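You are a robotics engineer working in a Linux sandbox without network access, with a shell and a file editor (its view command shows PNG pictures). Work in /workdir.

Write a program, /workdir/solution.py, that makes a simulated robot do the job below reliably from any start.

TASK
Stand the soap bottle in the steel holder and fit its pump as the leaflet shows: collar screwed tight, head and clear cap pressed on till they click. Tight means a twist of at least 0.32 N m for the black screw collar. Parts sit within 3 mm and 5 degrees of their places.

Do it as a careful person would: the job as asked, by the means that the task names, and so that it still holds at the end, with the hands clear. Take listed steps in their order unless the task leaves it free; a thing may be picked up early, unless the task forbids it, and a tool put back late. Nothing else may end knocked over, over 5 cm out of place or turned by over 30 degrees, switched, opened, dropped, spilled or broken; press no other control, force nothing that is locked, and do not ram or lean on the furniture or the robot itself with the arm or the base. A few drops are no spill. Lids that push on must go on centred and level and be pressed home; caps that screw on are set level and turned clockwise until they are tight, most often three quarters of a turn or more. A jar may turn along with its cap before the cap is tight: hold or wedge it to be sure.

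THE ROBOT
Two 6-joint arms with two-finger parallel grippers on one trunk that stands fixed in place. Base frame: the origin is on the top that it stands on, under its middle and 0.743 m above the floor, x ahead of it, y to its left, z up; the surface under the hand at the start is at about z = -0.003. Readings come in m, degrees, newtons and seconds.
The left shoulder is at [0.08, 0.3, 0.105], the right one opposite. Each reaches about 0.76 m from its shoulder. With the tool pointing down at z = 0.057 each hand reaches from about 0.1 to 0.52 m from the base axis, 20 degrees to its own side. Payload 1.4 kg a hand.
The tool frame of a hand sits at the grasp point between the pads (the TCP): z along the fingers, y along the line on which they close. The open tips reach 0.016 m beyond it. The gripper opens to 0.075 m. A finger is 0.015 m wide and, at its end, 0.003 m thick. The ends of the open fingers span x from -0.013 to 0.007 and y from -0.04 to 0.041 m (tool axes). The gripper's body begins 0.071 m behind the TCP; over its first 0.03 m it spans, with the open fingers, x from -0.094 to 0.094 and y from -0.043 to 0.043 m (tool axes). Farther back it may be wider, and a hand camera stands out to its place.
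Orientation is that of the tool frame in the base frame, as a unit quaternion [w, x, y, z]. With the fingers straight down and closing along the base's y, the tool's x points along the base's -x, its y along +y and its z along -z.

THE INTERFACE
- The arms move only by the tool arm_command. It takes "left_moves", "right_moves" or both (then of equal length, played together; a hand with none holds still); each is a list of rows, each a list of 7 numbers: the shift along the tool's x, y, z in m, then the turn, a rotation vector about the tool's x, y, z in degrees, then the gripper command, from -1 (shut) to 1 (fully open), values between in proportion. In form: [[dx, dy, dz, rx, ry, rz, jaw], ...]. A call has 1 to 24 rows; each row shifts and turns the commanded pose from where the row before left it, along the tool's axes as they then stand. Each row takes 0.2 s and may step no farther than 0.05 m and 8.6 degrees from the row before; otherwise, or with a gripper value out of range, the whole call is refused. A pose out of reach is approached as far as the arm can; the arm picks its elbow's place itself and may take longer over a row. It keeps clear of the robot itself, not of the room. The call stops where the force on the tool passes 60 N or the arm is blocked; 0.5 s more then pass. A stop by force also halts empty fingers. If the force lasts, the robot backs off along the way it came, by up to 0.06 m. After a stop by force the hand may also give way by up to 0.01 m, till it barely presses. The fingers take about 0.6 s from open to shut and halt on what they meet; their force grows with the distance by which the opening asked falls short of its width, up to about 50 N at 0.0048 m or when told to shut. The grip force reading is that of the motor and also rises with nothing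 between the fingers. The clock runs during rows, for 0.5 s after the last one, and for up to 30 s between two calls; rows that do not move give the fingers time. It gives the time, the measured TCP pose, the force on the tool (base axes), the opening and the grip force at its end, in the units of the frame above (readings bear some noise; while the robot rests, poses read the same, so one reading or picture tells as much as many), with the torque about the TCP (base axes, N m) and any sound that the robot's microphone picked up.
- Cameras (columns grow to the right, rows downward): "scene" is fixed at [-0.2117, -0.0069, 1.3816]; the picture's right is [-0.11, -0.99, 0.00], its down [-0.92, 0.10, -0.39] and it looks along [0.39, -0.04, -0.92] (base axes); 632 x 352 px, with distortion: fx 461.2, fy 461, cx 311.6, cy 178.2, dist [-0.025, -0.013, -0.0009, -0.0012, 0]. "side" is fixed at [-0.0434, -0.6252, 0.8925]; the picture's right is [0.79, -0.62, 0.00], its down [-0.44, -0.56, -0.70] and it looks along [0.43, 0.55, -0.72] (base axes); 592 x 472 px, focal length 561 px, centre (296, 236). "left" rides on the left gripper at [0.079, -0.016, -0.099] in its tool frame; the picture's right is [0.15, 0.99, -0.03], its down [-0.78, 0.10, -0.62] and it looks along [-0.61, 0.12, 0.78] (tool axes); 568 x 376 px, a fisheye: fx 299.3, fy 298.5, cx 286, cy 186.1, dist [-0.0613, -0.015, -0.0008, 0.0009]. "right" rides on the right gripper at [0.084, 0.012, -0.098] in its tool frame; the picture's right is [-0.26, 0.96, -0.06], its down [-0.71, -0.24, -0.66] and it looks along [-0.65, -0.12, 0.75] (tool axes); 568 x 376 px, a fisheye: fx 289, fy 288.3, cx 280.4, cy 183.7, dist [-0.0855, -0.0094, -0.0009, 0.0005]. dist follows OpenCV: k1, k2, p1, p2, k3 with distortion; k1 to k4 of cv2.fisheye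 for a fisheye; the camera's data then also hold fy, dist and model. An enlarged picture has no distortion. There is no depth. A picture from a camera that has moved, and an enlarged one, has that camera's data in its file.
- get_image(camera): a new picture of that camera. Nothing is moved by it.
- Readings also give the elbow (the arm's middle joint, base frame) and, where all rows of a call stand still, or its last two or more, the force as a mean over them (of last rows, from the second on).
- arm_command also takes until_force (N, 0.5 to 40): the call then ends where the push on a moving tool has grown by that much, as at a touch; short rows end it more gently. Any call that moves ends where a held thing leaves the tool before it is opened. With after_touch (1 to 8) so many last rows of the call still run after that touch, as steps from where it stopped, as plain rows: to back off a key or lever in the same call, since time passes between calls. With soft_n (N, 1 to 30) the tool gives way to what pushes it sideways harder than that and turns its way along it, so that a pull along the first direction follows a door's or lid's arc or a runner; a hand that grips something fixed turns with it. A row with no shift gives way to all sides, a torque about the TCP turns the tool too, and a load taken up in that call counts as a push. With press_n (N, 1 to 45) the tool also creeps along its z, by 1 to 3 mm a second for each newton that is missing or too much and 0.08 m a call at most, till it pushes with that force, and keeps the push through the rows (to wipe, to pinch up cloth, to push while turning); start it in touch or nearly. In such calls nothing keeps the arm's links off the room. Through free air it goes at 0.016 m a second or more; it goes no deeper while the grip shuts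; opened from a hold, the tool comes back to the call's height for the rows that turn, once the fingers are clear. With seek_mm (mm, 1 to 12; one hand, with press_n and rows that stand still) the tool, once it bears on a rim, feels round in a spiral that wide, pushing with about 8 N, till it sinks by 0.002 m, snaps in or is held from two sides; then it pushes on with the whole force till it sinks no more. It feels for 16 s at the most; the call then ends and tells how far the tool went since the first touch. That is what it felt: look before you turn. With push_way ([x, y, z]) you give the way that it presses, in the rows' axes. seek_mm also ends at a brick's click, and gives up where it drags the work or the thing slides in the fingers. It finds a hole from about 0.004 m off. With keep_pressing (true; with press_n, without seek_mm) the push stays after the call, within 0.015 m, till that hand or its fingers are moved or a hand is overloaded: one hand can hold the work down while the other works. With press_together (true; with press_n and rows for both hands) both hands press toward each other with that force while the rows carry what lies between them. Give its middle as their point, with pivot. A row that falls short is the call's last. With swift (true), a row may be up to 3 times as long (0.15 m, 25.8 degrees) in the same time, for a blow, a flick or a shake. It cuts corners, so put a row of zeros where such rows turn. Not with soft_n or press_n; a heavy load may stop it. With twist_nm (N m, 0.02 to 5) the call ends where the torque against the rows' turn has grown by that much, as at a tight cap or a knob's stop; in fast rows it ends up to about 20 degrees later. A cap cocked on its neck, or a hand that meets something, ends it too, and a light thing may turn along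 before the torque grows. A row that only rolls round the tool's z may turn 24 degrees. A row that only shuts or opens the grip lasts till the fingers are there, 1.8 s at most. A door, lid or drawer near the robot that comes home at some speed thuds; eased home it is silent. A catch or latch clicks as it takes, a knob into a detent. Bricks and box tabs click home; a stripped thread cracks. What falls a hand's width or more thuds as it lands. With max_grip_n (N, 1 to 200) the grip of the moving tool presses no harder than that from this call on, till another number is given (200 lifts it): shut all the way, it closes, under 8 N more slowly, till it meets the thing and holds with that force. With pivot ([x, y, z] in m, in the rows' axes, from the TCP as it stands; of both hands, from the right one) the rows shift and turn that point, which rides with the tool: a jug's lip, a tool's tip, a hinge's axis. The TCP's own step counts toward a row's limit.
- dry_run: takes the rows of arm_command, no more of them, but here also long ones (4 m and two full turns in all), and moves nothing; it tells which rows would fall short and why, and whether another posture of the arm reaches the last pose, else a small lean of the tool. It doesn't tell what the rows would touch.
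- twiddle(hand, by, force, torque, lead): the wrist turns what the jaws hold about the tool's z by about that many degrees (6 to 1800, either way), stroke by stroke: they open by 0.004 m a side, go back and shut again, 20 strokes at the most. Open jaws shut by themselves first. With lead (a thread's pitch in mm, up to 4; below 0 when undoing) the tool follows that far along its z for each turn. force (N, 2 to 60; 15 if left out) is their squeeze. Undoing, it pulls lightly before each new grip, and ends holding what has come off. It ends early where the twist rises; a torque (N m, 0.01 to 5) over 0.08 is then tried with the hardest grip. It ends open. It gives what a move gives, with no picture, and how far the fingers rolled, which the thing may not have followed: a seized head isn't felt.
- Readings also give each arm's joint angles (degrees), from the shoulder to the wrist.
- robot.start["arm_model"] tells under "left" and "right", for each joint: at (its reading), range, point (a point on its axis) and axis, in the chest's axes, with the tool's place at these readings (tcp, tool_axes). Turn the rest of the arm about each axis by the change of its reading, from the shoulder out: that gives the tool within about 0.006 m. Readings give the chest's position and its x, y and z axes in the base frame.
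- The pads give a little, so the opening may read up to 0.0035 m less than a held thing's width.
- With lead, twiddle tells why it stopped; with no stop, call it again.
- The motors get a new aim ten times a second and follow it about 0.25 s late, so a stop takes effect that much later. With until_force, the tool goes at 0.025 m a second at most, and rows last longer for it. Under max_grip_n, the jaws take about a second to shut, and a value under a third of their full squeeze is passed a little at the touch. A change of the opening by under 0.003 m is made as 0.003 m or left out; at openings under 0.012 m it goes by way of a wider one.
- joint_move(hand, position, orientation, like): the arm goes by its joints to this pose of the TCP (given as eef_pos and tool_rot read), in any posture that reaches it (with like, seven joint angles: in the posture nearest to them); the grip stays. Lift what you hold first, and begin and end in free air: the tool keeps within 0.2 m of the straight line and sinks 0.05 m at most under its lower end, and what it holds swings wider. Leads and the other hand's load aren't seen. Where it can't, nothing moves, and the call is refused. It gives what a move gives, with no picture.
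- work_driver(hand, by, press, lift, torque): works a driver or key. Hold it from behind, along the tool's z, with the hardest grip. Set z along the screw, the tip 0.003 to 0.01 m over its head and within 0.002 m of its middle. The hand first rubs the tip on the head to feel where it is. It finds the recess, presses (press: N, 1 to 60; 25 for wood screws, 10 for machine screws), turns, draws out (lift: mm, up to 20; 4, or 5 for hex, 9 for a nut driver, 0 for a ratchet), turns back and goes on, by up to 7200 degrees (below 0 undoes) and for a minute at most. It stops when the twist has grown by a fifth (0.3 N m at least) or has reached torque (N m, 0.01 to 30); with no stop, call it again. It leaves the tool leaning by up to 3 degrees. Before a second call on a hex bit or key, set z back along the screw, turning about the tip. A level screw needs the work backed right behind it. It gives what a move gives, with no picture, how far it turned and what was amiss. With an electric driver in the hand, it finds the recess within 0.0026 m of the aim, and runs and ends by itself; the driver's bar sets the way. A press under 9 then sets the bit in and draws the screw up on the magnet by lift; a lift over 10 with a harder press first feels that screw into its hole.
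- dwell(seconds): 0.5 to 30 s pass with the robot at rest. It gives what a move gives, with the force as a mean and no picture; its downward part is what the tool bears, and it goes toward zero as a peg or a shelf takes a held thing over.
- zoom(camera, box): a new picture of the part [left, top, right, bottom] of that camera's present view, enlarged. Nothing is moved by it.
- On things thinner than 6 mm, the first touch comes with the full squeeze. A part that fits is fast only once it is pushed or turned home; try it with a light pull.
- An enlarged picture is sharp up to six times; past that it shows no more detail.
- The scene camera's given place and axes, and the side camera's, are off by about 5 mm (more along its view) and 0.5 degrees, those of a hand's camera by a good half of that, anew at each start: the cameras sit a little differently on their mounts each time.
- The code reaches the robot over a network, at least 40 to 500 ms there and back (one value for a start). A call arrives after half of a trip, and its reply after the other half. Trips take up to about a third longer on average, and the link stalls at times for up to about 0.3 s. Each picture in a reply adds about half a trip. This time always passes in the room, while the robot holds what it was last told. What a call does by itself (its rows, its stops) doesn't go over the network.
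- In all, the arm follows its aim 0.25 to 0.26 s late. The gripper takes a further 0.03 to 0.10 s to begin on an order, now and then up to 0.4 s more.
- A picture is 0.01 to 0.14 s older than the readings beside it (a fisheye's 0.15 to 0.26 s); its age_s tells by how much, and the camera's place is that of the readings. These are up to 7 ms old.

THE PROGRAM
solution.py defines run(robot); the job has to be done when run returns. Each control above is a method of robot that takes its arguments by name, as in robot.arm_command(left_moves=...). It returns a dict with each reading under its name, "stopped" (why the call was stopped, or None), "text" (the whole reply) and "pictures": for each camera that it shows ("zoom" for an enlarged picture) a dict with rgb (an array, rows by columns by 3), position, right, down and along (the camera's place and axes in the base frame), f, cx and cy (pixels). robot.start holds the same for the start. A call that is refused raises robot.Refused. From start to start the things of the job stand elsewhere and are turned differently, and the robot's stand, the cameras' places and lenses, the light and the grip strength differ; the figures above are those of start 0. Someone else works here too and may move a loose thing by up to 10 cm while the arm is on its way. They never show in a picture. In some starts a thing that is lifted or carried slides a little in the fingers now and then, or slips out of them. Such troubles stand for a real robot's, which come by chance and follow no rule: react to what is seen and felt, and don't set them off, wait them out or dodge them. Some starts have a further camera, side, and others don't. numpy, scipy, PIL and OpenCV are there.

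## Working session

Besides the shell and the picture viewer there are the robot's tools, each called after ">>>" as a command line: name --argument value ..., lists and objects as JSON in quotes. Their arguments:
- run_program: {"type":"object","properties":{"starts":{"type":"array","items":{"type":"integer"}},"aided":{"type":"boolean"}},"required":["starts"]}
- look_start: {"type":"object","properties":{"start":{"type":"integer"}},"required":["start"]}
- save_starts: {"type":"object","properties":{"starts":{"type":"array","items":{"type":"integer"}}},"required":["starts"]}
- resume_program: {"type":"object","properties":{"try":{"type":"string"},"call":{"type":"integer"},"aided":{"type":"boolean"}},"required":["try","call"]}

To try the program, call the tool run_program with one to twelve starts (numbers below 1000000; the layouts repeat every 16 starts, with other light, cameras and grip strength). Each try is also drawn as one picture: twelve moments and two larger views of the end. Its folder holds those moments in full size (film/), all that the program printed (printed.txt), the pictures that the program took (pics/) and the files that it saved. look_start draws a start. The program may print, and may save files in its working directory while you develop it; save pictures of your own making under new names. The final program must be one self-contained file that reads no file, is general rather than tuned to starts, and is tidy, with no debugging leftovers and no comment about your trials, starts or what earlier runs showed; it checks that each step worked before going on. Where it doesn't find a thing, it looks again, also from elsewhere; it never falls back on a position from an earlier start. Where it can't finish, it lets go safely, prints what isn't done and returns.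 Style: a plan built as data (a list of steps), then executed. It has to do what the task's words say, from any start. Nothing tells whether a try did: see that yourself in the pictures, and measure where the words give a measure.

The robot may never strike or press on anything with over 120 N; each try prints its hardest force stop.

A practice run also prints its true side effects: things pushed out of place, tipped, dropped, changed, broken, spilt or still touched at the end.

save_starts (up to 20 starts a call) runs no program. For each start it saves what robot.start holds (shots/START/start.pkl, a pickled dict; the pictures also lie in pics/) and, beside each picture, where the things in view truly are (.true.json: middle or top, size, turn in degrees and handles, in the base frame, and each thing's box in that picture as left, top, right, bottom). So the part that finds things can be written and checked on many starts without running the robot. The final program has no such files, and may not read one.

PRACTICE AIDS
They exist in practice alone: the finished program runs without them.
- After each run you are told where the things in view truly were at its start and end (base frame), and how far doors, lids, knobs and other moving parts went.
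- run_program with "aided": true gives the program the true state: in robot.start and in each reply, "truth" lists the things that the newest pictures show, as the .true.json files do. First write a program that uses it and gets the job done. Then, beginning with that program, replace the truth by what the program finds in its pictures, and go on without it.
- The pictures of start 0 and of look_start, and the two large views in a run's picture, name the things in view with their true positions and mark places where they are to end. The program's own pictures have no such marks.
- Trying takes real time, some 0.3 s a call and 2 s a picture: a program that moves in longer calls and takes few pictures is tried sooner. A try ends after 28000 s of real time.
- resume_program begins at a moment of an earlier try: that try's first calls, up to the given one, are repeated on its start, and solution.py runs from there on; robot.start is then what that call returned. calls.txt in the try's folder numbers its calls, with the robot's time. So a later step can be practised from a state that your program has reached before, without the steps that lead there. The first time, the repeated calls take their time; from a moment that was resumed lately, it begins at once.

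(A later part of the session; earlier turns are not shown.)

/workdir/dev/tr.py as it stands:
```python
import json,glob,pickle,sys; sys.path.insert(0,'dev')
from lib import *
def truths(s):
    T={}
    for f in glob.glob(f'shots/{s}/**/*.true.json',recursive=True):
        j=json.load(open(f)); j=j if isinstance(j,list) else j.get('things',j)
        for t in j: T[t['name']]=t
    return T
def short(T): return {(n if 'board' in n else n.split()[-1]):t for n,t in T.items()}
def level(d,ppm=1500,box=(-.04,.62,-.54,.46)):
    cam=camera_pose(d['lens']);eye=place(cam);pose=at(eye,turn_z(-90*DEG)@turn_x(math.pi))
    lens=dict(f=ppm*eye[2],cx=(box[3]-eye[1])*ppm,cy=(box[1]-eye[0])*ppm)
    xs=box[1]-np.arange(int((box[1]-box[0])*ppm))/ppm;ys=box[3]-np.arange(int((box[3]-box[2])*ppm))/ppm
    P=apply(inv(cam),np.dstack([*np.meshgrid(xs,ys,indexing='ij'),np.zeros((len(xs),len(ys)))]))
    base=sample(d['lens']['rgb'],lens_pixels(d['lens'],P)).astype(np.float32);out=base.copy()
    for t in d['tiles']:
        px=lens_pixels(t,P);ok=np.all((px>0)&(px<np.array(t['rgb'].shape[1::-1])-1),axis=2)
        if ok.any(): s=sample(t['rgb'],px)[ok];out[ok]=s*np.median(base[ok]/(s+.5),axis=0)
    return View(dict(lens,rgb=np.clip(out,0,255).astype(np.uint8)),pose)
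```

```bash
cd /workdir && cat src/88_fitting.py src/95_plan.py; grep -n "def fence_shape" -A40 src/40_shape.py; grep -n "def stand_shape" -A25 src/40_shape.py
```

```text
# ---------------------------------------------------------------- putting the parts together

TIP = np.array([7, 0, 16]) * MM  # the corner of the fingers that leads when the hand leans
TIGHT = 0.46  # N m by which the twist is made to grow; the collar needs 0.32
PRESS = 48  # N, the hardest push on a part that is to click
HOLD = 28  # N, the push that keeps the holder from turning
THREAD_LEAN = 14 * DEG  # with this lean the wrist stays over the collar while the hand turns


def misfit(bench, part, height):
    """How far a part is beside and above its place at a height, its tilt, and its spin off square."""
    square = seat_pose(bench, part, height, 0)
    off = place(part.pose) - place(square)
    spin = wrap(heading(axis(inv(square) @ part.pose, 0)), 90 * DEG) * (part.seat.period == 90)
    return norm(off[:2]), off[2], part.tilt, spin


def watch(bench, arm, point, tools):
    """Brings the other hand's camera to bear on a point at which an arm works: the arms that see it."""
    helper = bench.other(arm)
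    own = heading(point - place(arm.tool @ arm.mount))

    def cost(sight):
        return (abs(angle_between(sight, -UP) - 65 * DEG)
                + 0.5 * abs(abs(wrap(heading(sight) - own)) - 90 * DEG))
    swept = [body for tool in tools for body in arm.bodies(arm.needed(tool), arm.WIDEST)]
    return [arm, helper] if bench.look_from(helper, point, (0.24, 0.3, 0.37, 0.19), cost, swept) else [arm]


def line_up(bench, arms, part, height, within):
    """Brings a held part onto its base's axis at a height, upright and square."""
    arm = arms[0]
    for _ in range(5):
        beside, above, tilt, spin = misfit(bench, part, height)
        if beside < within and abs(above) < 2.5 * MM and max(tilt, abs(spin)) < 1.5 * DEG:
            return
        goal = at(place(seat_pose(bench, part, height, 0)),
                  turn_z(-spin) @ align(axis(part.pose), UP) @ part.pose) @ inv(arm.hold)
        if norm(place(goal) - place(arm.tool)) > 3 * MM or max(tilt, abs(spin)) > 3 * DEG:
            arm.line(goal)
        arm.settle(goal, place(arm.hold), 0.5 * within, 6)
        measure(bench, arms, part, 2, bench.stack)
    if misfit(bench, part, height)[0] > 2 * within:
        raise Setback(f"the {part.name} can't be lined up")


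def lower(bench, arms, part):
    """Lowers a lined-up part till it rests; where it catches, it is lifted and lined up anew."""
    arm, seat = arms[0], part.seat
    for _ in range(8):
        before = misfit(bench, part, seat.rest)[1]
        arm.line(shift(z=-before) @ arm.tool, 2 * MM, free=False)
        arm.push(place(arm.tool @ arm.hold), 3)
        measure(bench, arms, part, 2, bench.stack)
        beside, above, *_ = misfit(bench, part, seat.rest)
        if above < 2 * MM and beside < 3 * MM:
            return
        if above > before - MM or beside > 2.5 * MM:
            arm.line(shift(z=-misfit(bench, part, seat.stops[-1])[1]) @ arm.tool)
            measure(bench, arms, part, 2, bench.stack)
            line_up(bench, arms, part, seat.stops[-1], MM)
    raise Setback(f"the {part.name} doesn't go in")


def square_up(bench, arms, part):
    """Twists a gripped part in its seat till it is square with the bottle, which may turn along at first."""
    arm = arms[0]
    arm.relax()
    for _ in range(4):
        measure(bench, arms, part, 2, bench.stack)
        spin = misfit(bench, part, 0)[3]
        if abs(spin) < 1.8 * DEG:
            break
        arm.line(about(place(part.pose), turn_z(-spin)) @ arm.tool, free=False)


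def confirm(bench, arms, part, low, high):
    """Looks whether a part sits straight, between two heights; if so, it is part of the stack."""
    below = [thing for thing in bench.stack if thing is not part]
    measure(bench, arms, part, 3, below)
    beside, above, tilt, spin = misfit(bench, part, low)
    askew = 0 if part.stuck else max(tilt, abs(spin))
    if beside > 2.6 * MM or not -1.5 < above / MM < high - low + 1.5 or askew > 4.7 * DEG:
        raise Setback(f"the {part.name} sits {beside / MM:.1f} mm aside, {above / MM:.1f} mm high "
                      f"and {max(tilt, abs(spin)) / DEG:.0f} degrees off")
    part.pose = at(place(part.pose), align(axis(part.pose), UP) @ part.pose)
    bench.stack = [*below, part]
    bench.park(*bench.arms)


def onlookers(bench, point):
    """Brings both hands' cameras to bear on a point: the arms that see it."""
    arms = [arm for other in bench.arms for arm in watch(bench, other, point, [])[1:]]
    if not arms:
        raise Setback("no hand can look at the bottle")
    return arms


def bring(bench, arm, part):
    """Carries a part to above its seat, if it can be so that the other hand sees it too: the arms that do."""
    arms, lift = [], (part.seat.stops[0] - part.seat.rest) * MM * bench.scale
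    for _, low in itertools.islice(distinct(ways_to_seat(bench, arm, part, arm.hold, 2 * DEG), 99, 25), 4):
        bench.travel(arm, arm.needed(shift(z=lift) @ low))
        arms = watch(bench, arm, bench.stack[-1].top, [low])
        if len(arms) == 2:
            break
    if not arms:
        raise Setback(f"the {part.name} can't be seated as it is held")
    return arms


def set_on(bench, part):
    """Fetches a part, lowers it into its seat under the eyes of both hands, and lets it go there."""
    seat = part.seat
    locate(bench, part)
    if misfit(bench, part, seat.rest)[0] < 6 * MM:  # it is there already, and may sit as it should
        try:
            return confirm(bench, onlookers(bench, part.middle()), part, seat.home, seat.rest)
        except Setback:
            if part.stuck:
                raise
    arm = fetch(bench, part)
    arms = bring(bench, arm, part)
    measure(bench, arms, part, 4, bench.stack)
    for height in seat.stops:
        line_up(bench, arms, part, height, (3 if height == seat.stops[0] else 1) * MM)
    lower(bench, arms, part)
    part.clicked = arm.push(place(part.pose), seat.push)
    part.stuck = part.clicked or seat.push > 10
    if part.clicked:
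        arm.hold = inv(arm.tool) @ shift(z=-misfit(bench, part, seat.home)[1]) @ part.pose
    if part.stuck and seat.period == 90:
        square_up(bench, arms, part)
    let_go(arm, min((seat.stops[0] - seat.rest) * MM, 0.04))
    return confirm(bench, arms, part, seat.home, seat.rest)


def press_on(bench, part):
    """Presses on the top of a part with the fingertips till it clicks."""
    if part.clicked:
        return
    gap = 0.5 * part.width - 5 * MM
    for arm in bench.nearest_first(part.top):
        options = [(0, hand_pose(part.top, arm.bearing(part.top) + swing * DEG, lean * DEG) @ shift(*-TIP))
                   for swing in range(-60, 61, 20) for lean in range(6, 40, 3)]
        _, tool = next(choices(bench, arm, options, 0.025, gap, [part, bench.stack[-2]], push=PRESS), NO_WAY)
        if tool is not None:
            break
    else:
        raise Setback(f"no hand can reach the top of the {part.name}")
    bench.travel(arm, arm.needed(shift(z=0.025) @ tool))
    arms = watch(bench, arm, part.middle(), [tool])
    arm.grip(gap)
    for height in (8 * MM, 3 * MM):
        measure(bench, arms, part, 2, bench.stack[:-1])
        tool = shift(*part.top + height * UP - apply(tool, TIP)) @ tool
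        arm.line(tool)
    arm.settle(tool, TIP)
    arm.line(shift(z=-3 * MM) @ tool, free=False)
    part.clicked = arm.push(part.top, PRESS)
    arm.relax()
    arm.line(shift(z=0.015) @ tool)
    part.pose = shift(z=-misfit(bench, part, part.seat.home)[1]) @ part.pose
    confirm(bench, arms, part, part.seat.home, part.seat.home - (not part.clicked))


def thread_arc(bench, arm, collar, avoid):
    """The longest run of headings, clockwise, through which a hand can turn the collar."""
    obstacles = bench.obstacles(arm, bench.stack) + avoid
    point, opening = collar.on_axis(collar.grip.heights[0]), collar.width + CLEARANCE

    def usable(facing):
        postures = [arm.joints(pads_at(point + up * UP, facing, THREAD_LEAN), 3 * DEG) for up in (-0.01, 0.01)]
        return all(q is not None for q in postures) and bench.room(arm, postures[0], obstacles, opening) > 0.012
    facings = arm.bearing(point) + np.arange(90, -91, -6) * DEG
    return max((list(run) for good, run in itertools.groupby(facings, usable) if good), key=len, default=[])


def braces(bench, arm):
    """Ways to press the holder down with shut fingers whose edge lies against a corner of the bottle.

    For each: about the twist that it can take, the tool pose, and the pose from which it is approached.
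    """
    edges = {-90: [(7, 0, 16), (7, 0, -30)], 90: [(-5, 0, 16), (-48, 0, -30)]}
    for side, skew in itertools.product(range(0, 360, 90), np.array([3, 13, 24, 35, 46]) * DEG):
        frame = bench.stack[1].body().frame @ turn_z(side * DEG + skew)
        corner = apply(turn_z(-skew), [-18.6, 18.6, 0])
        tip = np.array([math.sqrt(45 ** 2 - (corner[1] + 10) ** 2), corner[1] + 4.3, 23.5])
        for (roll, (front, back)), lean in itertools.product(edges.items(), (50, 58, 66)):
            tool = hand_pose(UP, 0, lean * DEG, roll * DEG)
            facing = heading(axis(frame, 0)) - heading(apply(tool, front) - apply(tool, back))
            tool = at(apply(frame, tip * MM), turn_z(facing) @ tool) @ shift(*np.multiply(front, -MM))
            before = shift(*0.02 * UP + 0.015 * axis(frame, 1)) @ tool
            if arm.joints(before) is not None and any(choices(bench, arm, [(0, tool)], 0.025, 0, bench.stack)):
                q = arm.joints(tool)
                force = min(0.8 * arm.strength(q, apply(tool, TIP * UP)), HOLD) / (1 + 0.3 * arm.distrust(q))
                yield 0.4 * force * (tip[0] - corner[0] + 30) * MM, tool, before


def plan_screwing(bench, collar):
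    """The arm that turns, its run of headings, and the other hand's poses on and over the holder."""
    found = []
    for arm, helper in itertools.permutations(bench.arms):
        for twist, tool, before in braces(bench, helper):
            arc = thread_arc(bench, arm, collar, helper.bodies(helper.needed(tool), 0))
            if len(arc) > 7:
                found.append((len(arc) * min(twist, 0.8) ** 4, arm, arc, tool, before))
    for _, arm, arc, tool, before in best_first(found):
        helper = bench.other(arm)
        if bench.route(helper, helper.needed(before), winding=True):
            return arm, arc, tool, before
    raise Setback("the hands can't get at the collar and the holder together")


def stroke(arm, centre, angle, readings):
    """Turns what the hand grips clockwise by up to an angle, ever more gently; True if it is tight.

    The twist is counted from the usual one among the readings, which is mostly the joints' friction.
    """
    start, turned, strained = arm.tool, 0.0, []
    usual, twist = min(np.median(readings), 0.25), 0.0
    while turned < angle and twist < TIGHT:
        step = np.clip((TIGHT - twist) / 0.055, 2, 9) * DEG
        arm.follow([arm.needed(about(centre, turn_z(-turned - step * share)) @ start) for share in (0.5, 1)],
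                   free=False)
        turned, twist = turned + step, arm.torque[2] - usual
        readings.append(arm.torque[2])
        strained += [twist] * int(twist > 0.2)
        if len(strained) > 10:
            if np.median(strained[-5:]) < 0.35:
                raise Setback("the holder turns along with the collar")
            return True
    return twist >= TIGHT


def screw_tight(bench, collar):
    """Turns the collar till two strokes running find it tight; the other hand holds the holder down."""
    for arm in bench.arms:
        arm.grip(0)
    arm, arc, on_holder, over_holder = plan_screwing(bench, collar)
    helper = bench.other(arm)

    def on_collar(facing):
        return pads_at(collar.on_axis(collar.grip.heights[0]), facing, THREAD_LEAN)
    bench.travel(helper, helper.needed(over_holder))
    point = bench.stack[0].top
    helper.drift = correct(bench.view(helper, point, 0.06, bench.stack), bench.stack, point) @ helper.drift
    helper.line(shift(z=3 * MM) @ on_holder)
    helper.settle(shift(z=3 * MM) @ on_holder, TIP, 1.5 * MM, 4)
    helper.line(shift(z=-3 * MM) @ on_holder, free=False)
    helper.push(apply(helper.tool, TIP * UP), HOLD)
    arm.grip(collar.width + CLEARANCE)
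    bench.travel(arm, arm.needed(arm.above(on_collar(np.median(arc)), 0.045)))
    measure(bench, [arm], collar, 1, bench.stack[:-1])
    arm.line(on_collar(np.median(arc)))
    readings, tight = [0.12], 0
    for _ in range(int(2000 * DEG / (arc[0] - arc[-1]))):
        here = np.argmin(np.abs(wrap(np.array(arc) - heading(axis(arm.tool)))))
        arm.follow([arm.needed(on_collar(facing)) for facing in arc[here::-1]])
        measure(bench, [arm], collar, 1, bench.stack[:-1])
        arm.settle(on_collar(arc[0]), PADS, MM, 5)
        arm.grip(0)
        tight = tight + 1 if stroke(arm, collar.middle(), arc[0] - arc[-1] - 6 * DEG, readings) else 0
        arm.relax()
        arm.grip(collar.width + CLEARANCE)
        if tight == 2:
            break
    arm.rise(0.045)
    helper.relax()
    helper.line(over_holder)
    if tight < 2:
        raise Setback("the collar turns without getting tight")
    confirm(bench, [arm], collar, collar.seat.home, collar.seat.home)
# ---------------------------------------------------------------- the plan

def raise_hands(bench):
    """Lifts both hands straight up, clear of whatever stands beside them."""
    for arm, height in itertools.product(bench.arms, (0.15, 0.21)):
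        if arm.tool[2, 3] < height - 0.01:
            arm.rise(height - arm.tool[2, 3])


Step = namedtuple("Step", "aim action parts")
PLAN = [
    Step("raise the hands", raise_hands, []),
    Step("find the things on the table", survey, []),
    Step("measure the arms by their cameras", calibrate, []),
    Step("find the clear cap", locate, ["cap"]),
    Step("find the head", locate, ["head"]),
    Step("find the collar", locate, ["collar"]),
    Step("stand the bottle in the holder", set_on, ["bottle"]),
    Step("put the pump into the bottle", set_on, ["pump"]),
    Step("set the collar on the neck", set_on, ["collar"]),
    Step("screw the collar tight", screw_tight, ["collar"]),
    Step("see how the holder stands now", locate_stack, []),
    Step("set the head on the pump", set_on, ["head"]),
    Step("press the head till it clicks", press_on, ["head"]),
    Step("set the clear cap on the collar", set_on, ["cap"]),
    Step("press the clear cap till it clicks", press_on, ["cap"]),
]
TRIES = 6


def carry_out(bench, step):
    """Tries a step till it has worked; after each setback the hands are freed. False if it never does."""
    troubles = Setback, bench.robot.Refused, np.linalg.LinAlgError, cv2.error
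    for arm in bench.arms:
        arm.mishaps.clear()
    for attempt in range(TRIES):
        try:
            if attempt:
                stand_down(bench)
                if step.parts:
                    locate_stack(bench)
            step.action(bench, *(bench.things[name] for name in step.parts))
            return True
        except troubles as trouble:
            print(f"Setback in the step '{step.aim}': {trouble}.")
    with contextlib.suppress(*troubles):
        stand_down(bench)
    return False


def run(robot):
    bench = Bench(robot)
    for number, step in enumerate(PLAN):
        if not carry_out(bench, step):
            print("Not done: " + "; ".join(step.aim for step in PLAN[number:]) + ".")
            return
    print("The bottle stands in its holder with pump, collar, head and cap fitted.")
243:def fence_shape(bases):
244-    """Where the arms don't go: walls stand behind the table and left of it, and the robot guards its feet."""
245-    shape = Shape().solid(block((690, 900), (-900, 900), (0, 900)))
246-    for base in bases:
247-        foot = np.r_[base[:2], 0] / MM
248-        shape.solid(ring(64, 24, 8) + foot, ring(64, 135, 8) + foot)
249-        shape.solid(oblong(46, 116, -10) + foot, oblong(46, 116, 36) + foot, oblong(30, 112, 58) + foot)
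250-    return shape.solid(block((-900, 900), (540, 900), (0, 900)))
231:def stand_shape(bases):
232-    """The robot's fixed parts: the mast in the middle and the arms' feet."""
233-    shape = Shape().solid(ring(56, -10, 12), ring(56, 60, 12))
234-    shape.solid(ring(42, 60, 8), ring(42, 130, 8)).solid(ring(24, 130, 8), ring(24, 600, 8) - [100, 0, 0])
235-    shape.solid(block((-185, -90), (-58, 58), (690, 790)))
236-    for base in bases:
237-        foot = np.r_[base[:2], 0] / MM
238-        shape.solid(oblong(42, 108, -10) + foot, oblong(42, 108, 24) + foot)
239-        shape.solid(ring(42, 24, 10) + foot, ring(42, 80, 10) + foot)
240-    return shape
241-
242-
243-def fence_shape(bases):
244-    """Where the arms don't go: walls stand behind the table and left of it, and the robot guards its feet."""
245-    shape = Shape().solid(block((690, 900), (-900, 900), (0, 900)))
246-    for base in bases:
247-        foot = np.r_[base[:2], 0] / MM
248-        shape.solid(ring(64, 24, 8) + foot, ring(64, 135, 8) + foot)
249-        shape.solid(oblong(46, 116, -10) + foot, oblong(46, 116, 36) + foot, oblong(30, 112, 58) + foot)
250-    return shape.solid(block((-900, 900), (540, 900), (0, 900)))
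```

```bash
cd /workdir && cat dev/ld.py dev/dbg.py dev/x18.py; ls runs/051_start72 | head -80; cat runs/051_start72/printed.txt | head -30
```

```text
import sys; sys.path.insert(0,'dev')
from mock import *
import mock
def load(path,k):
    d=pickle.load(open('runs/'+path+'.pkl','rb'));R=Mock(k%16);R.start=d['start'];R.r.update({k:v for k,v in R.start.items() if k!='pictures'});R.r.update(stopped=None,text='');b=Bench(R);mock.K=k
    vars(b).update(d['bench']);b.stack=[b.things[n] for n in d['stack']]
    for a,v in zip(b.arms,d['arms']):
        vars(a).update(v);a.SLACK=a.SLACK*0;a.aim=a.q;T=a.chain.tool(a.q);R.r[a.name+'_eef_pos']=place(T);R.r[a.name+'_tool_rot']=np.roll(Rotation.from_matrix(T[:3,:3]).as_quat(),1)
    for n,v in d['things'].items(): vars(b.things[n]).update(v)
    return b
if __name__=='__main__':
    b=load('039_start21/state192',21);c=b.things['cap'];c.pose=shift(*np.array([.565,-.18,.012])-c.middle())@c.pose
    P=Arm.play
    def pl(a,aims,*x,**k):
        print(a.name,a.q/DEG,aims[-1]/DEG,[int(1000*gaps_to(a.bodies(u,a.opening),[b.things['leaflet'].body()])[0]) for u in aims],place(a.tool_at(aims[-1]))*1000);P(a,aims,*x,**k)
    Arm.play=pl
    mock.locate(b,c);c.pose=None;print(b.floor,b.room(b.arms[1],b.arms[1].q,b.obstacles(b.arms[1])));b.park(*b.arms)
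import pickle,time,traceback,sys
np.set_printoptions(precision=2,suppress=True,linewidth=190)
LOG=open('log.txt','w')
def log(*a,p=print): p(*a,file=LOG,flush=True)
NM={'bottle board':'rack','cap board':'board'}
TRUTH={}
def take(r):
    for t in r.get('truth') or []: TRUTH[NM.get(t['name'],t['name'].split()[-1])]=t
def truth(robot):
    if not TRUTH: return
    for c in ('side','scene'):
        if c in robot.start['pictures']: take(robot.get_image(camera=c))
def err(t,pose=None):
    if t.name not in TRUTH or (t.pose is None and pose is None): return '?'
    pose=t.pose if pose is None else pose;tr=TRUTH[t.name]
    m=apply(t.body(pose).frame,t.shape.middle);c=np.array(tr['centre'])
    if t.name=='leaflet': c=apply(at(c,turn_z(tr['yaw']*DEG)),-np.array(tr['size'])/2);m=place(pose)
    return '%s%s t%d/%d'%(t.name,((m-c)*1000).round(0).astype(int),angle_between(axis(pose),UP)/DEG,tr['tilt'])
def draw(view,bodies,cam=None):
    cam=view.pose if cam is None else cam
    im=(255*np.clip(view.rgb/np.percentile(view.rgb,99.7),0,1)**0.8).astype(np.uint8)
    for b in bodies:
        P,D=visible_edges(b,place(cam),bodies,view.screens(cam))
        for u in lens_pixels(view.lens,apply(inv(cam)@b.frame,P)):
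            if np.abs(u).max()<3000: cv2.circle(im,tuple(np.round(u*8).astype(int)),9,(255,0,0),-1,cv2.LINE_AA,3)
    return im
def keep(name,im): cv2.imwrite(name+'.jpg',im[...,::-1])
def plain(v): return dict(pic=v.lens,T=v.pose)
CLK=[0,0];SHOT=[0];LAST={}
def state(b):
    if not TRUTH: return
    truth(b.robot);h=np.array(TRUTH['holder']['centre'])
    log('TRUE',*['%s%s y%d t%d'%(n,((np.array(TRUTH[n]['centre'])-h*(n!='holder'))*1000).round().astype(int),TRUTH[n]['yaw'],TRUTH[n]['tilt']) for n in ('holder','bottle','pump','collar','head','cap') if n in TRUTH])
def shot(tag,views,bodies,cams):
    SHOT[0]+=1;ims=[cv2.resize(draw(v,bodies,c),(480,480)) for v,c in zip(views,cams)];keep('m%03d_%s'%(SHOT[0],tag),np.hstack(ims));return '#%d'%SHOT[0]
def dump(b):
    keep=lambda o:{k:v for k,v in vars(o).items() if isinstance(v,(np.ndarray,float,bool,int))}
    pickle.dump(dict(start=b.robot.start,bench=keep(b),cams=b.cameras,arms=[keep(a) for a in b.arms],things={n:keep(t) for n,t in b.things.items()},stack=[t.name for t in b.stack],calls=CLK[1]),open('state%d.pkl'%CLK[1],'wb'))
def restore(robot,path):
    d=pickle.load(open('/workdir/runs/'+path+'.pkl','rb'));now=dict(robot.start);robot.start.update(d['start']);b=Bench(robot)
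    vars(b).update(d['bench']);b.cameras=d['cams'];b.stack=[b.things[n] for n in d['stack']];CLK[1]=d['calls']
    for a,v in zip(b.arms,d['arms']): vars(a).update(v);q=a.q;a.note(now);log('restored',(a.q-q)/DEG)
    for n,v in d['things'].items(): vars(b.things[n]).update(v)
    instrument(b);take(now);return b
def instrument(b):
    G=globals();R=b.robot
    class P:
        def __getattr__(s,k):
            f=getattr(R,k)
            if k not in('arm_command','zoom','get_image','dwell','dry_run'): return f
            def g(**kw):
                r=f(**kw);CLK[1]+=1;CLK[0]=r.get('clock',CLK[0])
                if r.get('stopped') or r.get('heard'): log('   !!',CLK,r.get('stopped'),r.get('heard'))
                if k!='dry_run' and 'out of reach' in r['text']: log('   OOR',[l for l in r['text'].split('\n') if 'reach' in l],len(kw.get('left_moves') or kw['right_moves']),LAST.get('goal'))
                return r
            return g
    b.robot=P()
    for a in b.arms: a.robot=b.robot
    def wrapf(name,after=None,before=None,ns=G):
        f=ns[name] if ns is G else getattr(ns,name)
        def g(*a,**k):
            if before: before(*a,**k)
            try: r=f(*a,**k)
            except Setback as e:
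                if name=='measure': after(None,*a,**k)
                raise
            if after: after(r,*a,**k)
            return r
        g.__name__=name
        if ns is G: G[name]=g
        else: setattr(ns,name,g)
    def mf(part,h): m=misfit(b,part,h);return 'side %.1f z %.1f tilt %.1f spin %.1f'%(m[0]*1e3,m[1]*1e3/b.scale+h,m[2]/DEG,m[3]/DEG)
    wrapf('lay',lambda r,views,cams,part,pose,spread,others=():(LAST.get('views') is not views or r[0].support>LAST['r'][0].support) and LAST.update(r=r,views=views,things=[part,*others]))
    def am(r,bench,arms,part,tilt,stack=()):
        m,P=LAST['r'];n=len(arms);a=arms[0]
        log('  meas',CLK[1],part.name,shot(part.name,LAST['views'],[t.body(p) for t,p in zip(LAST['things'],P[n:])],P),'sc',m.scores[:,0],m.scores[:,-1] if stack else '',mf(part,0)+(' P%.2f'%(misfit(b,b.things['pump'],0)[1]*1e3/b.scale) if len(stack)>2 else '') if stack else 'at %s t%.0f'%((part.middle()*1000).round(1),part.tilt/DEG),'hold %s'%(apply(inv(a.tool),part.on_axis(part.grip.heights[0]))*1000).round(1))
    wrapf('measure',am)
    def ar(r,views,part,point): log('  recog',CLK[1],part.name,shot('r'+part.name,views,[part.body(r[1])],[v.pose for v in views]),r[0].scores.ravel(),'sup %d'%r[0].support,r[2],(part.middle(r[1])*1000).round(),'t%d h%d'%(angle_between(axis(r[1]),UP)/DEG,heading(axis(r[1]))/DEG))
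    def dr(views,part,point):
        if part.name in('head','cap','collar'):
            truth(b.robot);pickle.dump(dict(name=part.name,point=point,scale=b.scale,truth=TRUTH.get(part.name),ground=b.ground(point),views=[dict(pic=v.lens,T=v.pose,fingers=[r[0].frame for r in v.riders]) for v in views]),open('rec%d_%s.pkl'%(CLK[1],part.name),'wb'))
    wrapf('recognise',ar,dr)
    wrapf('plan_grasp',lambda r,bench,part:log(' plan',part.name,r[0].name,'direct' if r[2] is None else 'LAYOVER %d'%(r[2]/DEG),'q',(r[0].joints(r[1])/DEG).round(),'lean %d'%(angle_between(axis(r[1]),-UP)/DEG)))
    wrapf('watch',lambda r,*a:log(' watch',*[(x.name,(x.q/DEG).round()) for x in r]))
    wrapf('plan_screwing',lambda r,*a:log(' screw',r[0].name,'arc',len(r[1])*6-6,'helper',(b.other(r[0]).joints(r[2])/DEG).round()))
    wrapf('push',lambda r,a,p,f:log('  push',CLK[1],f,'click' if r else '','F',a.force),ns=Arm)
    wrapf('grip',lambda r,a,w,f=200:w<a.opening-.002 and log('  gripped %.1f'%(a.opening*1000)),ns=Arm)
    wrapf('travel',None,lambda b,a,q:LAST.update(goal=((a.q/DEG).round(),(q/DEG).round())),ns=Bench)
    TQ=[]
    wrapf('note',lambda r,a,rep:TQ.append(a.torque[2]),ns=Arm)
    wrapf('stroke',lambda r,a,*k:log('  stroke',CLK[1],r,' '.join('%d'%(100*t) for t in TQ),'F',a.force),lambda *a:TQ.clear())
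    for n in ('set_on','screw_tight','press_on'): wrapf(n,None,lambda bench,part,n=n:log('==',n,part.name,CLK,'cpu %d rss %d'%(time.process_time(),__import__('resource').getrusage(0).ru_maxrss/1024)) or dump(b))
    wrapf('fit',lambda r,views,*a:len(views)>6 and log('calib',len(views),np.sort(r.scores[:-1].T)[:,-2],r.scores[-1],'least',r.scores.max(1).min()))
    wrapf('survey',lambda r,b:truth(b.robot) or log('survey',CLK,*[err(t) for t in b.things.values()]))
    wrapf('inspect',lambda r,b,t:r or log(' not there',t.name,CLK[1]))
    wrapf('plan_view',lambda r,rob,name,cam:log(' planview',name,CLK[1]) or keep('plan%d'%CLK[1],r.rgb))
    wrapf('stand_down',lambda r,b:log(' stood down',CLK[1]) or state(b))
    PLAN[:]=[s._replace(action=G[s.action.__name__]) for s in PLAN]
_carry=carry_out
def print(*a): log('SETBACK' if 'Setback' in a[0] else 'PRINT',CLK[1],*a,[x.name for x in traceback.extract_tb(sys.exc_info()[2]) if x.name!='g'][1:])
def carry_out(b,step):
    if not hasattr(b,'inst'): b.inst=1;instrument(b);take(b.robot.start)
    try: r=_carry(b,step)
    except Exception: log('Error',traceback.format_exc()[-1500:]);r=False
    if step.action.__name__ in('set_on','screw_tight','press_on'): state(b)
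    return r
calls.txt
film
film.png
log.txt
m001_rcap.jpg
m002_rhead.jpg
m003_rcollar.jpg
m004_rbottle.jpg
m005_bottle.jpg
m006_bottle.jpg
m007_bottle.jpg
m008_bottle.jpg
m009_bottle.jpg
m010_rholder.jpg
m011_rbottle.jpg
m012_bottle.jpg
m013_bottle.jpg
m014_bottle.jpg
m015_bottle.jpg
m016_bottle.jpg
m017_bottle.jpg
m018_bottle.jpg
m019_bottle.jpg
m020_bottle.jpg
m021_bottle.jpg
m022_bottle.jpg
m023_rpump.jpg
m024_pump.jpg
m025_pump.jpg
m026_pump.jpg
m027_pump.jpg
m028_pump.jpg
m029_pump.jpg
m030_pump.jpg
m031_pump.jpg
m032_pump.jpg
m033_rcollar.jpg
m034_collar.jpg
m035_collar.jpg
m036_collar.jpg
m037_collar.jpg
m038_collar.jpg
m039_collar.jpg
m040_collar.jpg
m041_collar.jpg
m042_collar.jpg
m043_collar.jpg
m044_collar.jpg
m045_collar.jpg
m046_collar.jpg
m047_collar.jpg
m048_collar.jpg
m049_collar.jpg
m050_collar.jpg
m051_collar.jpg
m052_rholder.jpg
m053_rhead.jpg
m054_rholder.jpg
m055_rhead.jpg
m056_rholder.jpg
m057_rhead.jpg
m058_rholder.jpg
m059_rhead.jpg
m060_rholder.jpg
m061_rhead.jpg
m062_rholder.jpg
m063_rhead.jpg
pics
plan167.jpg
plan19.jpg
plan77.jpg
printed.txt
rec110_collar.pkl
rec315_collar.pkl
rec582_head.pkl
rec608_head.pkl
rec635_head.pkl
rec661_head.pkl
rec687_head.pkl
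rec714_head.pkl
```

```bash
cd /workdir && ls runs/051_start72/state*; cat dev/mock.py; grep -n "recog.*head\|SETBACK\|TRUE" runs/051_start72/log.txt | cut -c1-220
```

```text
runs/051_start72/state110.pkl
runs/051_start72/state151.pkl
runs/051_start72/state244.pkl
runs/051_start72/state305.pkl
runs/051_start72/state365.pkl
runs/051_start72/state571.pkl
runs/051_start72/state597.pkl
runs/051_start72/state624.pkl
runs/051_start72/state650.pkl
runs/051_start72/state676.pkl
runs/051_start72/state703.pkl
"""offline kinematic run of the plan: python3 dev/mock.py layouts...  (>=100: shuffled small parts)"""
import os,sys,time,traceback; sys.path.insert(0,'dev')
from tr import *
import lib
np.set_printoptions(precision=0,suppress=True,linewidth=190)
NM=dict(rack='bottle board',board='cap board')
class Mock:
    def __init__(s,k):
        s.start=pickle.load(open(f'shots/{k}/start.pkl','rb'));s.r={k:v for k,v in s.start.items() if k!='pictures'};s.r.update(stopped=None,text='');s.rows=0;s.floor=0
    def arm_command(s,**kw):
        h='left' if 'left_moves' in kw else 'right';T=shift(*s.r[h+'_eef_pos']);T[:3,:3]=Rotation.from_quat(np.roll(s.r[h+'_tool_rot'],-1)).as_matrix()
        for r in kw[h+'_moves']:
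            assert norm(r[:3])<.05 and norm(r[3:6])<8.6;T=T@from_steps(np.r_[r[:3],np.array(r[3:6])*DEG]);s.rows+=1
        s.r[h+'_eef_pos']=place(T);s.r[h+'_tool_rot']=np.roll(Rotation.from_matrix(T[:3,:3]).as_quat(),1);s.r[h+'_opening']=max((r[6]+1)/2*.075,s.floor);return dict(s.r)
def make(k):
    R=Mock(k%16);b=Bench(R);T=short(truths(k%16));b.scale=T['holder']['size'][0]/.106;b.table=T['holder']['foot_top_z'][0];rng=np.random.default_rng(k)
    for a in b.arms: a.offset=rng.normal(0,1.2*DEG,6);a.SLACK=a.SLACK*0
    for n,t in b.things.items():
        tr=T[NM.get(n,n)];c=np.array(tr['centre']);Y=turn_z(tr['yaw']*DEG);t.size=scaled(b.scale if n not in('leaflet','board') else 1)
        if n=='leaflet': t.pose=at(c,Y)@shift(*-np.array(tr['size'])/2);continue
        if tr['tilt']>45: Y=Y@turn_z(math.pi*(rng.integers(2)+.5*(n=='head')))@turn_y(90*DEG)@turn_z(rng.uniform(1,5))
        t.pose=at(c-t.middle(Y),Y)
    if k>=100:
        t=b.things['holder'];t.pose=shift(*rng.uniform(-.02,.02,2))@t.pose@turn_z(rng.uniform(0,7))
        for n in ('collar','head','cap'):
            t=b.things[n];c=t.middle()
            while True:
                Y=turn_z(rng.uniform(0,7))@turn_y(DEG*rng.choice({'cap':[90,90,90,0],'head':[0,0,90,180],'collar':[0,0,0,90,180]}[n]))@turn_z(rng.uniform(1,5));p=b.ground(c+rng.uniform(-.07,.07,3))
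                t.pose=at(p-t.middle(Y)*[1,1,0]-UP*t.heights(Y)[0],Y)
                if gaps_to([t.body(shift(z=.008)@t.pose)],[o.body() for o in b.resting([t])]+[b.stand]).min()>.006: break
    return b
OUT=[]
def locate(b,t):
    V=[]
    class W: pass
    def view(a,*k): w=W();w.pose=a.tool@a.mount;return w
    b.view=view;lib.correct=lambda *a:np.eye(4)
    for i in range(2):
        V.append(close_view(b,t,t.middle(),V))
        if V[-1] is None: raise Setback('no view')
    if angle_between(*[place(v.pose)-t.middle() for v in V])<30*DEG: OUT.append('(narrow)')
    if 'V' in os.environ: OUT.append(str([(int(angle_between(place(v.pose)-t.middle(),UP)/DEG),int(100*norm(place(v.pose)-t.middle()))) for v in V]))
def measure(b,arms,t,tilt,stack=()):
    if arms[0].load is t: t.pose=arms[0].tool@arms[0].hold
def hook(n,f):
    g=getattr(lib,n)
    def h(*a): r=g(*a);return f(r,*a) or r
    setattr(lib,n,h)
lib.locate,lib.measure=locate,measure;Arm.push=lambda a,p,f:(f>20 and OUT.append("F%d"%(.83*a.strength(a.q,p)))) or (f>30 and not a.load)
hook('plan_grasp',lambda r,b,t:OUT.append('%s%s%d'%(r[0].name[0].upper(),'' if r[2] is None else '~%d:'%(r[2]/DEG),angle_between(axis(r[1]),-UP)/DEG)))
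hook('watch',lambda r,*a:OUT.append('MONO') if len(r)<2 else None)
hook('plan_screwing',lambda r,b,c:OUT.append('%s%d T%.2f %s g%.1f l%d'%(r[0].name[0].upper(),len(r[1])*6-6,[t for t,x,_ in braces(b,b.other(r[0])) if np.allclose(x,r[2])][0],'back' if axis(r[2],1)[2]*np.sign(axis(hand_pose(UP,0,1,1.57),1)[2])>0 else 'straight',1+1000*gaps_to(both_fingers(r[0].finger,r[2],0),[b.stack[1].body()])[0],angle_between(axis(r[2]),-UP)/DEG)))
def pd(b,arm,*a):
    t=arm.load;PD(b,arm,*a);m=t.middle();z=axis(t.pose);q=round(t.tilt/(90*DEG))
    P=align(z,UP if q==0 else -UP if q==2 else z*[1,1,0])@t.pose;P=shift(*m-t.middle(P))@P;t.pose=shift(z=b.ground(m)[2]-t.heights(P)[0])@P
    OUT.append('(%d)'%(angle_between(z,axis(t.pose))/DEG))
PD=lib.put_down;lib.put_down=pd
def st(r,*a):
    c=B.things['collar'];c.pose=shift(z=-min(.004*B.scale,misfit(B,c,-13)[1]))@c.pose;return misfit(B,c,-13)[1]<.001
hook('stroke',st)
WALL={0:((0,.57),(.7,.575),.73),1:((.4,.555),(.77,.53),.76),2:((0,.6),(.77,.53),.75),3:((.25,.57),(.74,.54),.72),4:((0,.49),(.7,.49),.65),5:((.1,.56),(.73,.535),.72),6:((.42,.53),(.77,.5),.76),7:((.2,.5),(.7,.535),.72),8:((0,.6),(.69,.59),.68),9:((.25,.48),(.71,.44),.69),10:((.3,.58),(.74,.56),.71),11:((0,.5),(.77,.495),.77),12:((0,.62),(.7,.61),.69),13:((0,.59),(.67,.63),.68),14:((.3,.6),(.66,.14),2),15:((0,.505),(.71,.475),.7)}
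GAP={};_play=Arm.play
def play(a,aims,*x,**k):
    p,q,bx=WALL[K%16];n=unit(np.array([p[1]-q[1],q[0]-p[0]]))
    for u in aims:
        P=np.vstack([apply(B.frame,np.vstack(B.shape.corners)) for B in a.bodies(u,a.opening)])[:,:2]
        g=min(-((P-p)@n).max(),bx-P[:,0].max());f=[s.name for s in traceback.extract_stack() if s.name in('park','calibrate','close_view','watch','pick','set_on','screw_tight','press_on','raise_hands')][-1][:5]
        GAP[f]=min(GAP.get(f,9),g)
    _play(a,aims,*x,**k)
Arm.play=play
def calib(b):
    class W: fixtures=0
    b.view=Arm.view=lib.plan_view=lambda *a:W();lib.find_mount=lambda *a:0;lib.adjust=lambda b,m,s,o:OUT.append('cal%d'%len(s)) or np.eye(4)
    P={n:t.pose for n,t in b.things.items()};calibrate(b)
    for n,t in b.things.items(): t.pose=P[n]
if __name__=='__main__':
  for k in map(int,sys.argv[1:]):
    K=k;GAP.clear();B=b=make(k);OUT.clear();t0=time.time()
    try:
        raise_hands(b)
        b.park(*b.arms);"CAL" in os.environ and calib(b)
        for f,n in ((set_on,'bottle'),(set_on,'pump'),(set_on,'collar'),(screw_tight,'collar'),(set_on,'head'),(press_on,'head'),(set_on,'cap'),(press_on,'cap')):
            if n=='head' and 'SC' in os.environ: break
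            if f is set_on and 'SC' in os.environ: t=b.things[n];t.pose=seat_pose(b,t,t.seat.rest,0);b.stack.append(t);b.view=lambda *a:0;lib.correct=lambda *a:np.eye(4);continue
            OUT.append('|'+(n[:3] if f is set_on else f.__name__[:2]));b.robot.floor=b.things[n].width-.001 if f is not press_on else 0;f(b,b.things[n])
    except Setback as e: OUT.append('FAIL %s %s'%(e,[x.name for x in traceback.extract_tb(e.__traceback__)][1:]))
    print(k,*OUT,*['%s:%d'%(f,g*1000) for f,g in GAP.items() if g<-.01],'%ds'%(time.time()-t0),flush=True)
7:  recog 98 head #2 [0.72 0.73] sup 201 True [ 159. -260.    4.] t89 h-157
19:SETBACK 134 Setback in the step 'stand the bottle in the holder': the bottle is not in the fingers. ['set_on', 'bring', 'travel', 'follow', 'play']
21:TRUE holder[264 -43   7] y123 t0 bottle[-44 169  43] y-14 t0 pump[ 37 259  63] y29 t0 collar[  47 -217    4] y169 t0 head[-106 -215   -7] y-66 t90 cap[  -5 -183   10] y62 t90
42:TRUE holder[264 -43   7] y123 t0 bottle[ 1  0 46] y-57 t0 pump[ 37 259  63] y29 t0 collar[  47 -217    4] y169 t0 head[-106 -215   -7] y-66 t90 cap[  -5 -183   10] y62 t90
59:TRUE holder[264 -43   7] y123 t0 bottle[ 1  0 46] y-57 t0 pump[ 0  0 70] y-6 t0 collar[  47 -217    4] y169 t0 head[-106 -215   -7] y-66 t90 cap[  -5 -183   10] y62 t90
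76:TRUE holder[264 -43   7] y123 t0 bottle[ 0 -1 46] y-57 t0 pump[ 0  0 70] y-6 t0 collar[  0  -1 105] y-147 t0 head[-106 -215   -7] y-66 t90 cap[  -2 -185   10] y-28 t90
103:TRUE holder[264 -43   7] y123 t0 bottle[ 1  0 46] y-59 t0 pump[ 1 -1 70] y-20 t0 collar[ 1  0 99] y174 t0 head[-106 -215   -7] y-66 t90 cap[  -2 -185   10] y-28 t90
106:  recog 582 head #53 [0.7  0.71] sup 192 True [ 158. -259.    5.] t89 h-157
107:SETBACK 585 Setback in the step 'set the head on the pump': no hand can take the head where it is. ['set_on', 'fetch', 'plan_grasp']
109:TRUE holder[264 -43   7] y123 t0 bottle[ 1  0 46] y-59 t0 pump[ 1 -1 70] y-20 t0 collar[ 1  0 99] y174 t0 head[-106 -215   -7] y-66 t90 cap[  -2 -185   10] y-28 t90
112:  recog 608 head #55 [0.69 0.72] sup 191 True [ 159. -259.    5.] t89 h-157
113:SETBACK 611 Setback in the step 'set the head on the pump': no hand can take the head where it is. ['set_on', 'fetch', 'plan_grasp']
115:TRUE holder[264 -43   7] y123 t0 bottle[ 1  0 46] y-59 t0 pump[ 1 -1 70] y-20 t0 collar[ 1  0 99] y174 t0 head[-106 -215   -7] y-66 t90 cap[  -2 -185   10] y-28 t90
118:  recog 635 head #57 [0.7  0.71] sup 190 True [ 159. -259.    5.] t89 h-157
119:SETBACK 638 Setback in the step 'set the head on the pump': no hand can take the head where it is. ['set_on', 'fetch', 'plan_grasp']
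121:TRUE holder[264 -43   7] y123 t0 bottle[ 1  0 46] y-59 t0 pump[ 1 -1 70] y-20 t0 collar[ 1  0 99] y174 t0 head[-106 -215   -7] y-66 t90 cap[  -2 -185   10] y-28 t90
124:  recog 661 head #59 [0.72 0.71] sup 195 True [ 160. -259.    5.] t89 h-157
125:SETBACK 664 Setback in the step 'set the head on the pump': no hand can take the head where it is. ['set_on', 'fetch', 'plan_grasp']
127:TRUE holder[264 -43   7] y123 t0 bottle[ 1  0 46] y-59 t0 pump[ 1 -1 70] y-20 t0 collar[ 1  0 99] y174 t0 head[-106 -215   -7] y-66 t90 cap[  -2 -185   10] y-28 t90
130:  recog 687 head #61 [0.7 0.7] sup 189 True [ 159. -258.    6.] t89 h-157
131:SETBACK 690 Setback in the step 'set the head on the pump': no hand can take the head where it is. ['set_on', 'fetch', 'plan_grasp']
133:TRUE holder[264 -43   7] y123 t0 bottle[ 1  0 46] y-59 t0 pump[ 1 -1 70] y-20 t0 collar[ 1  0 99] y174 t0 head[-106 -215   -7] y-66 t90 cap[  -2 -185   10] y-28 t90
136:  recog 714 head #63 [0.7 0.7] sup 189 True [ 159. -259.    5.] t89 h-157
137:SETBACK 717 Setback in the step 'set the head on the pump': no hand can take the head where it is. ['set_on', 'fetch', 'plan_grasp']
139:TRUE holder[264 -43   7] y123 t0 bottle[ 1  0 46] y-59 t0 pump[ 1 -1 70] y-20 t0 collar[ 1  0 99] y174 t0 head[-106 -215   -7] y-66 t90 cap[  -2 -185   10] y-28 t90
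140:TRUE holder[264 -43   7] y123 t0 bottle[ 1  0 46] y-59 t0 pump[ 1 -1 70] y-20 t0 collar[ 1  0 99] y174 t0 head[-106 -215   -7] y-66 t90 cap[  -2 -185   10] y-28 t90
```

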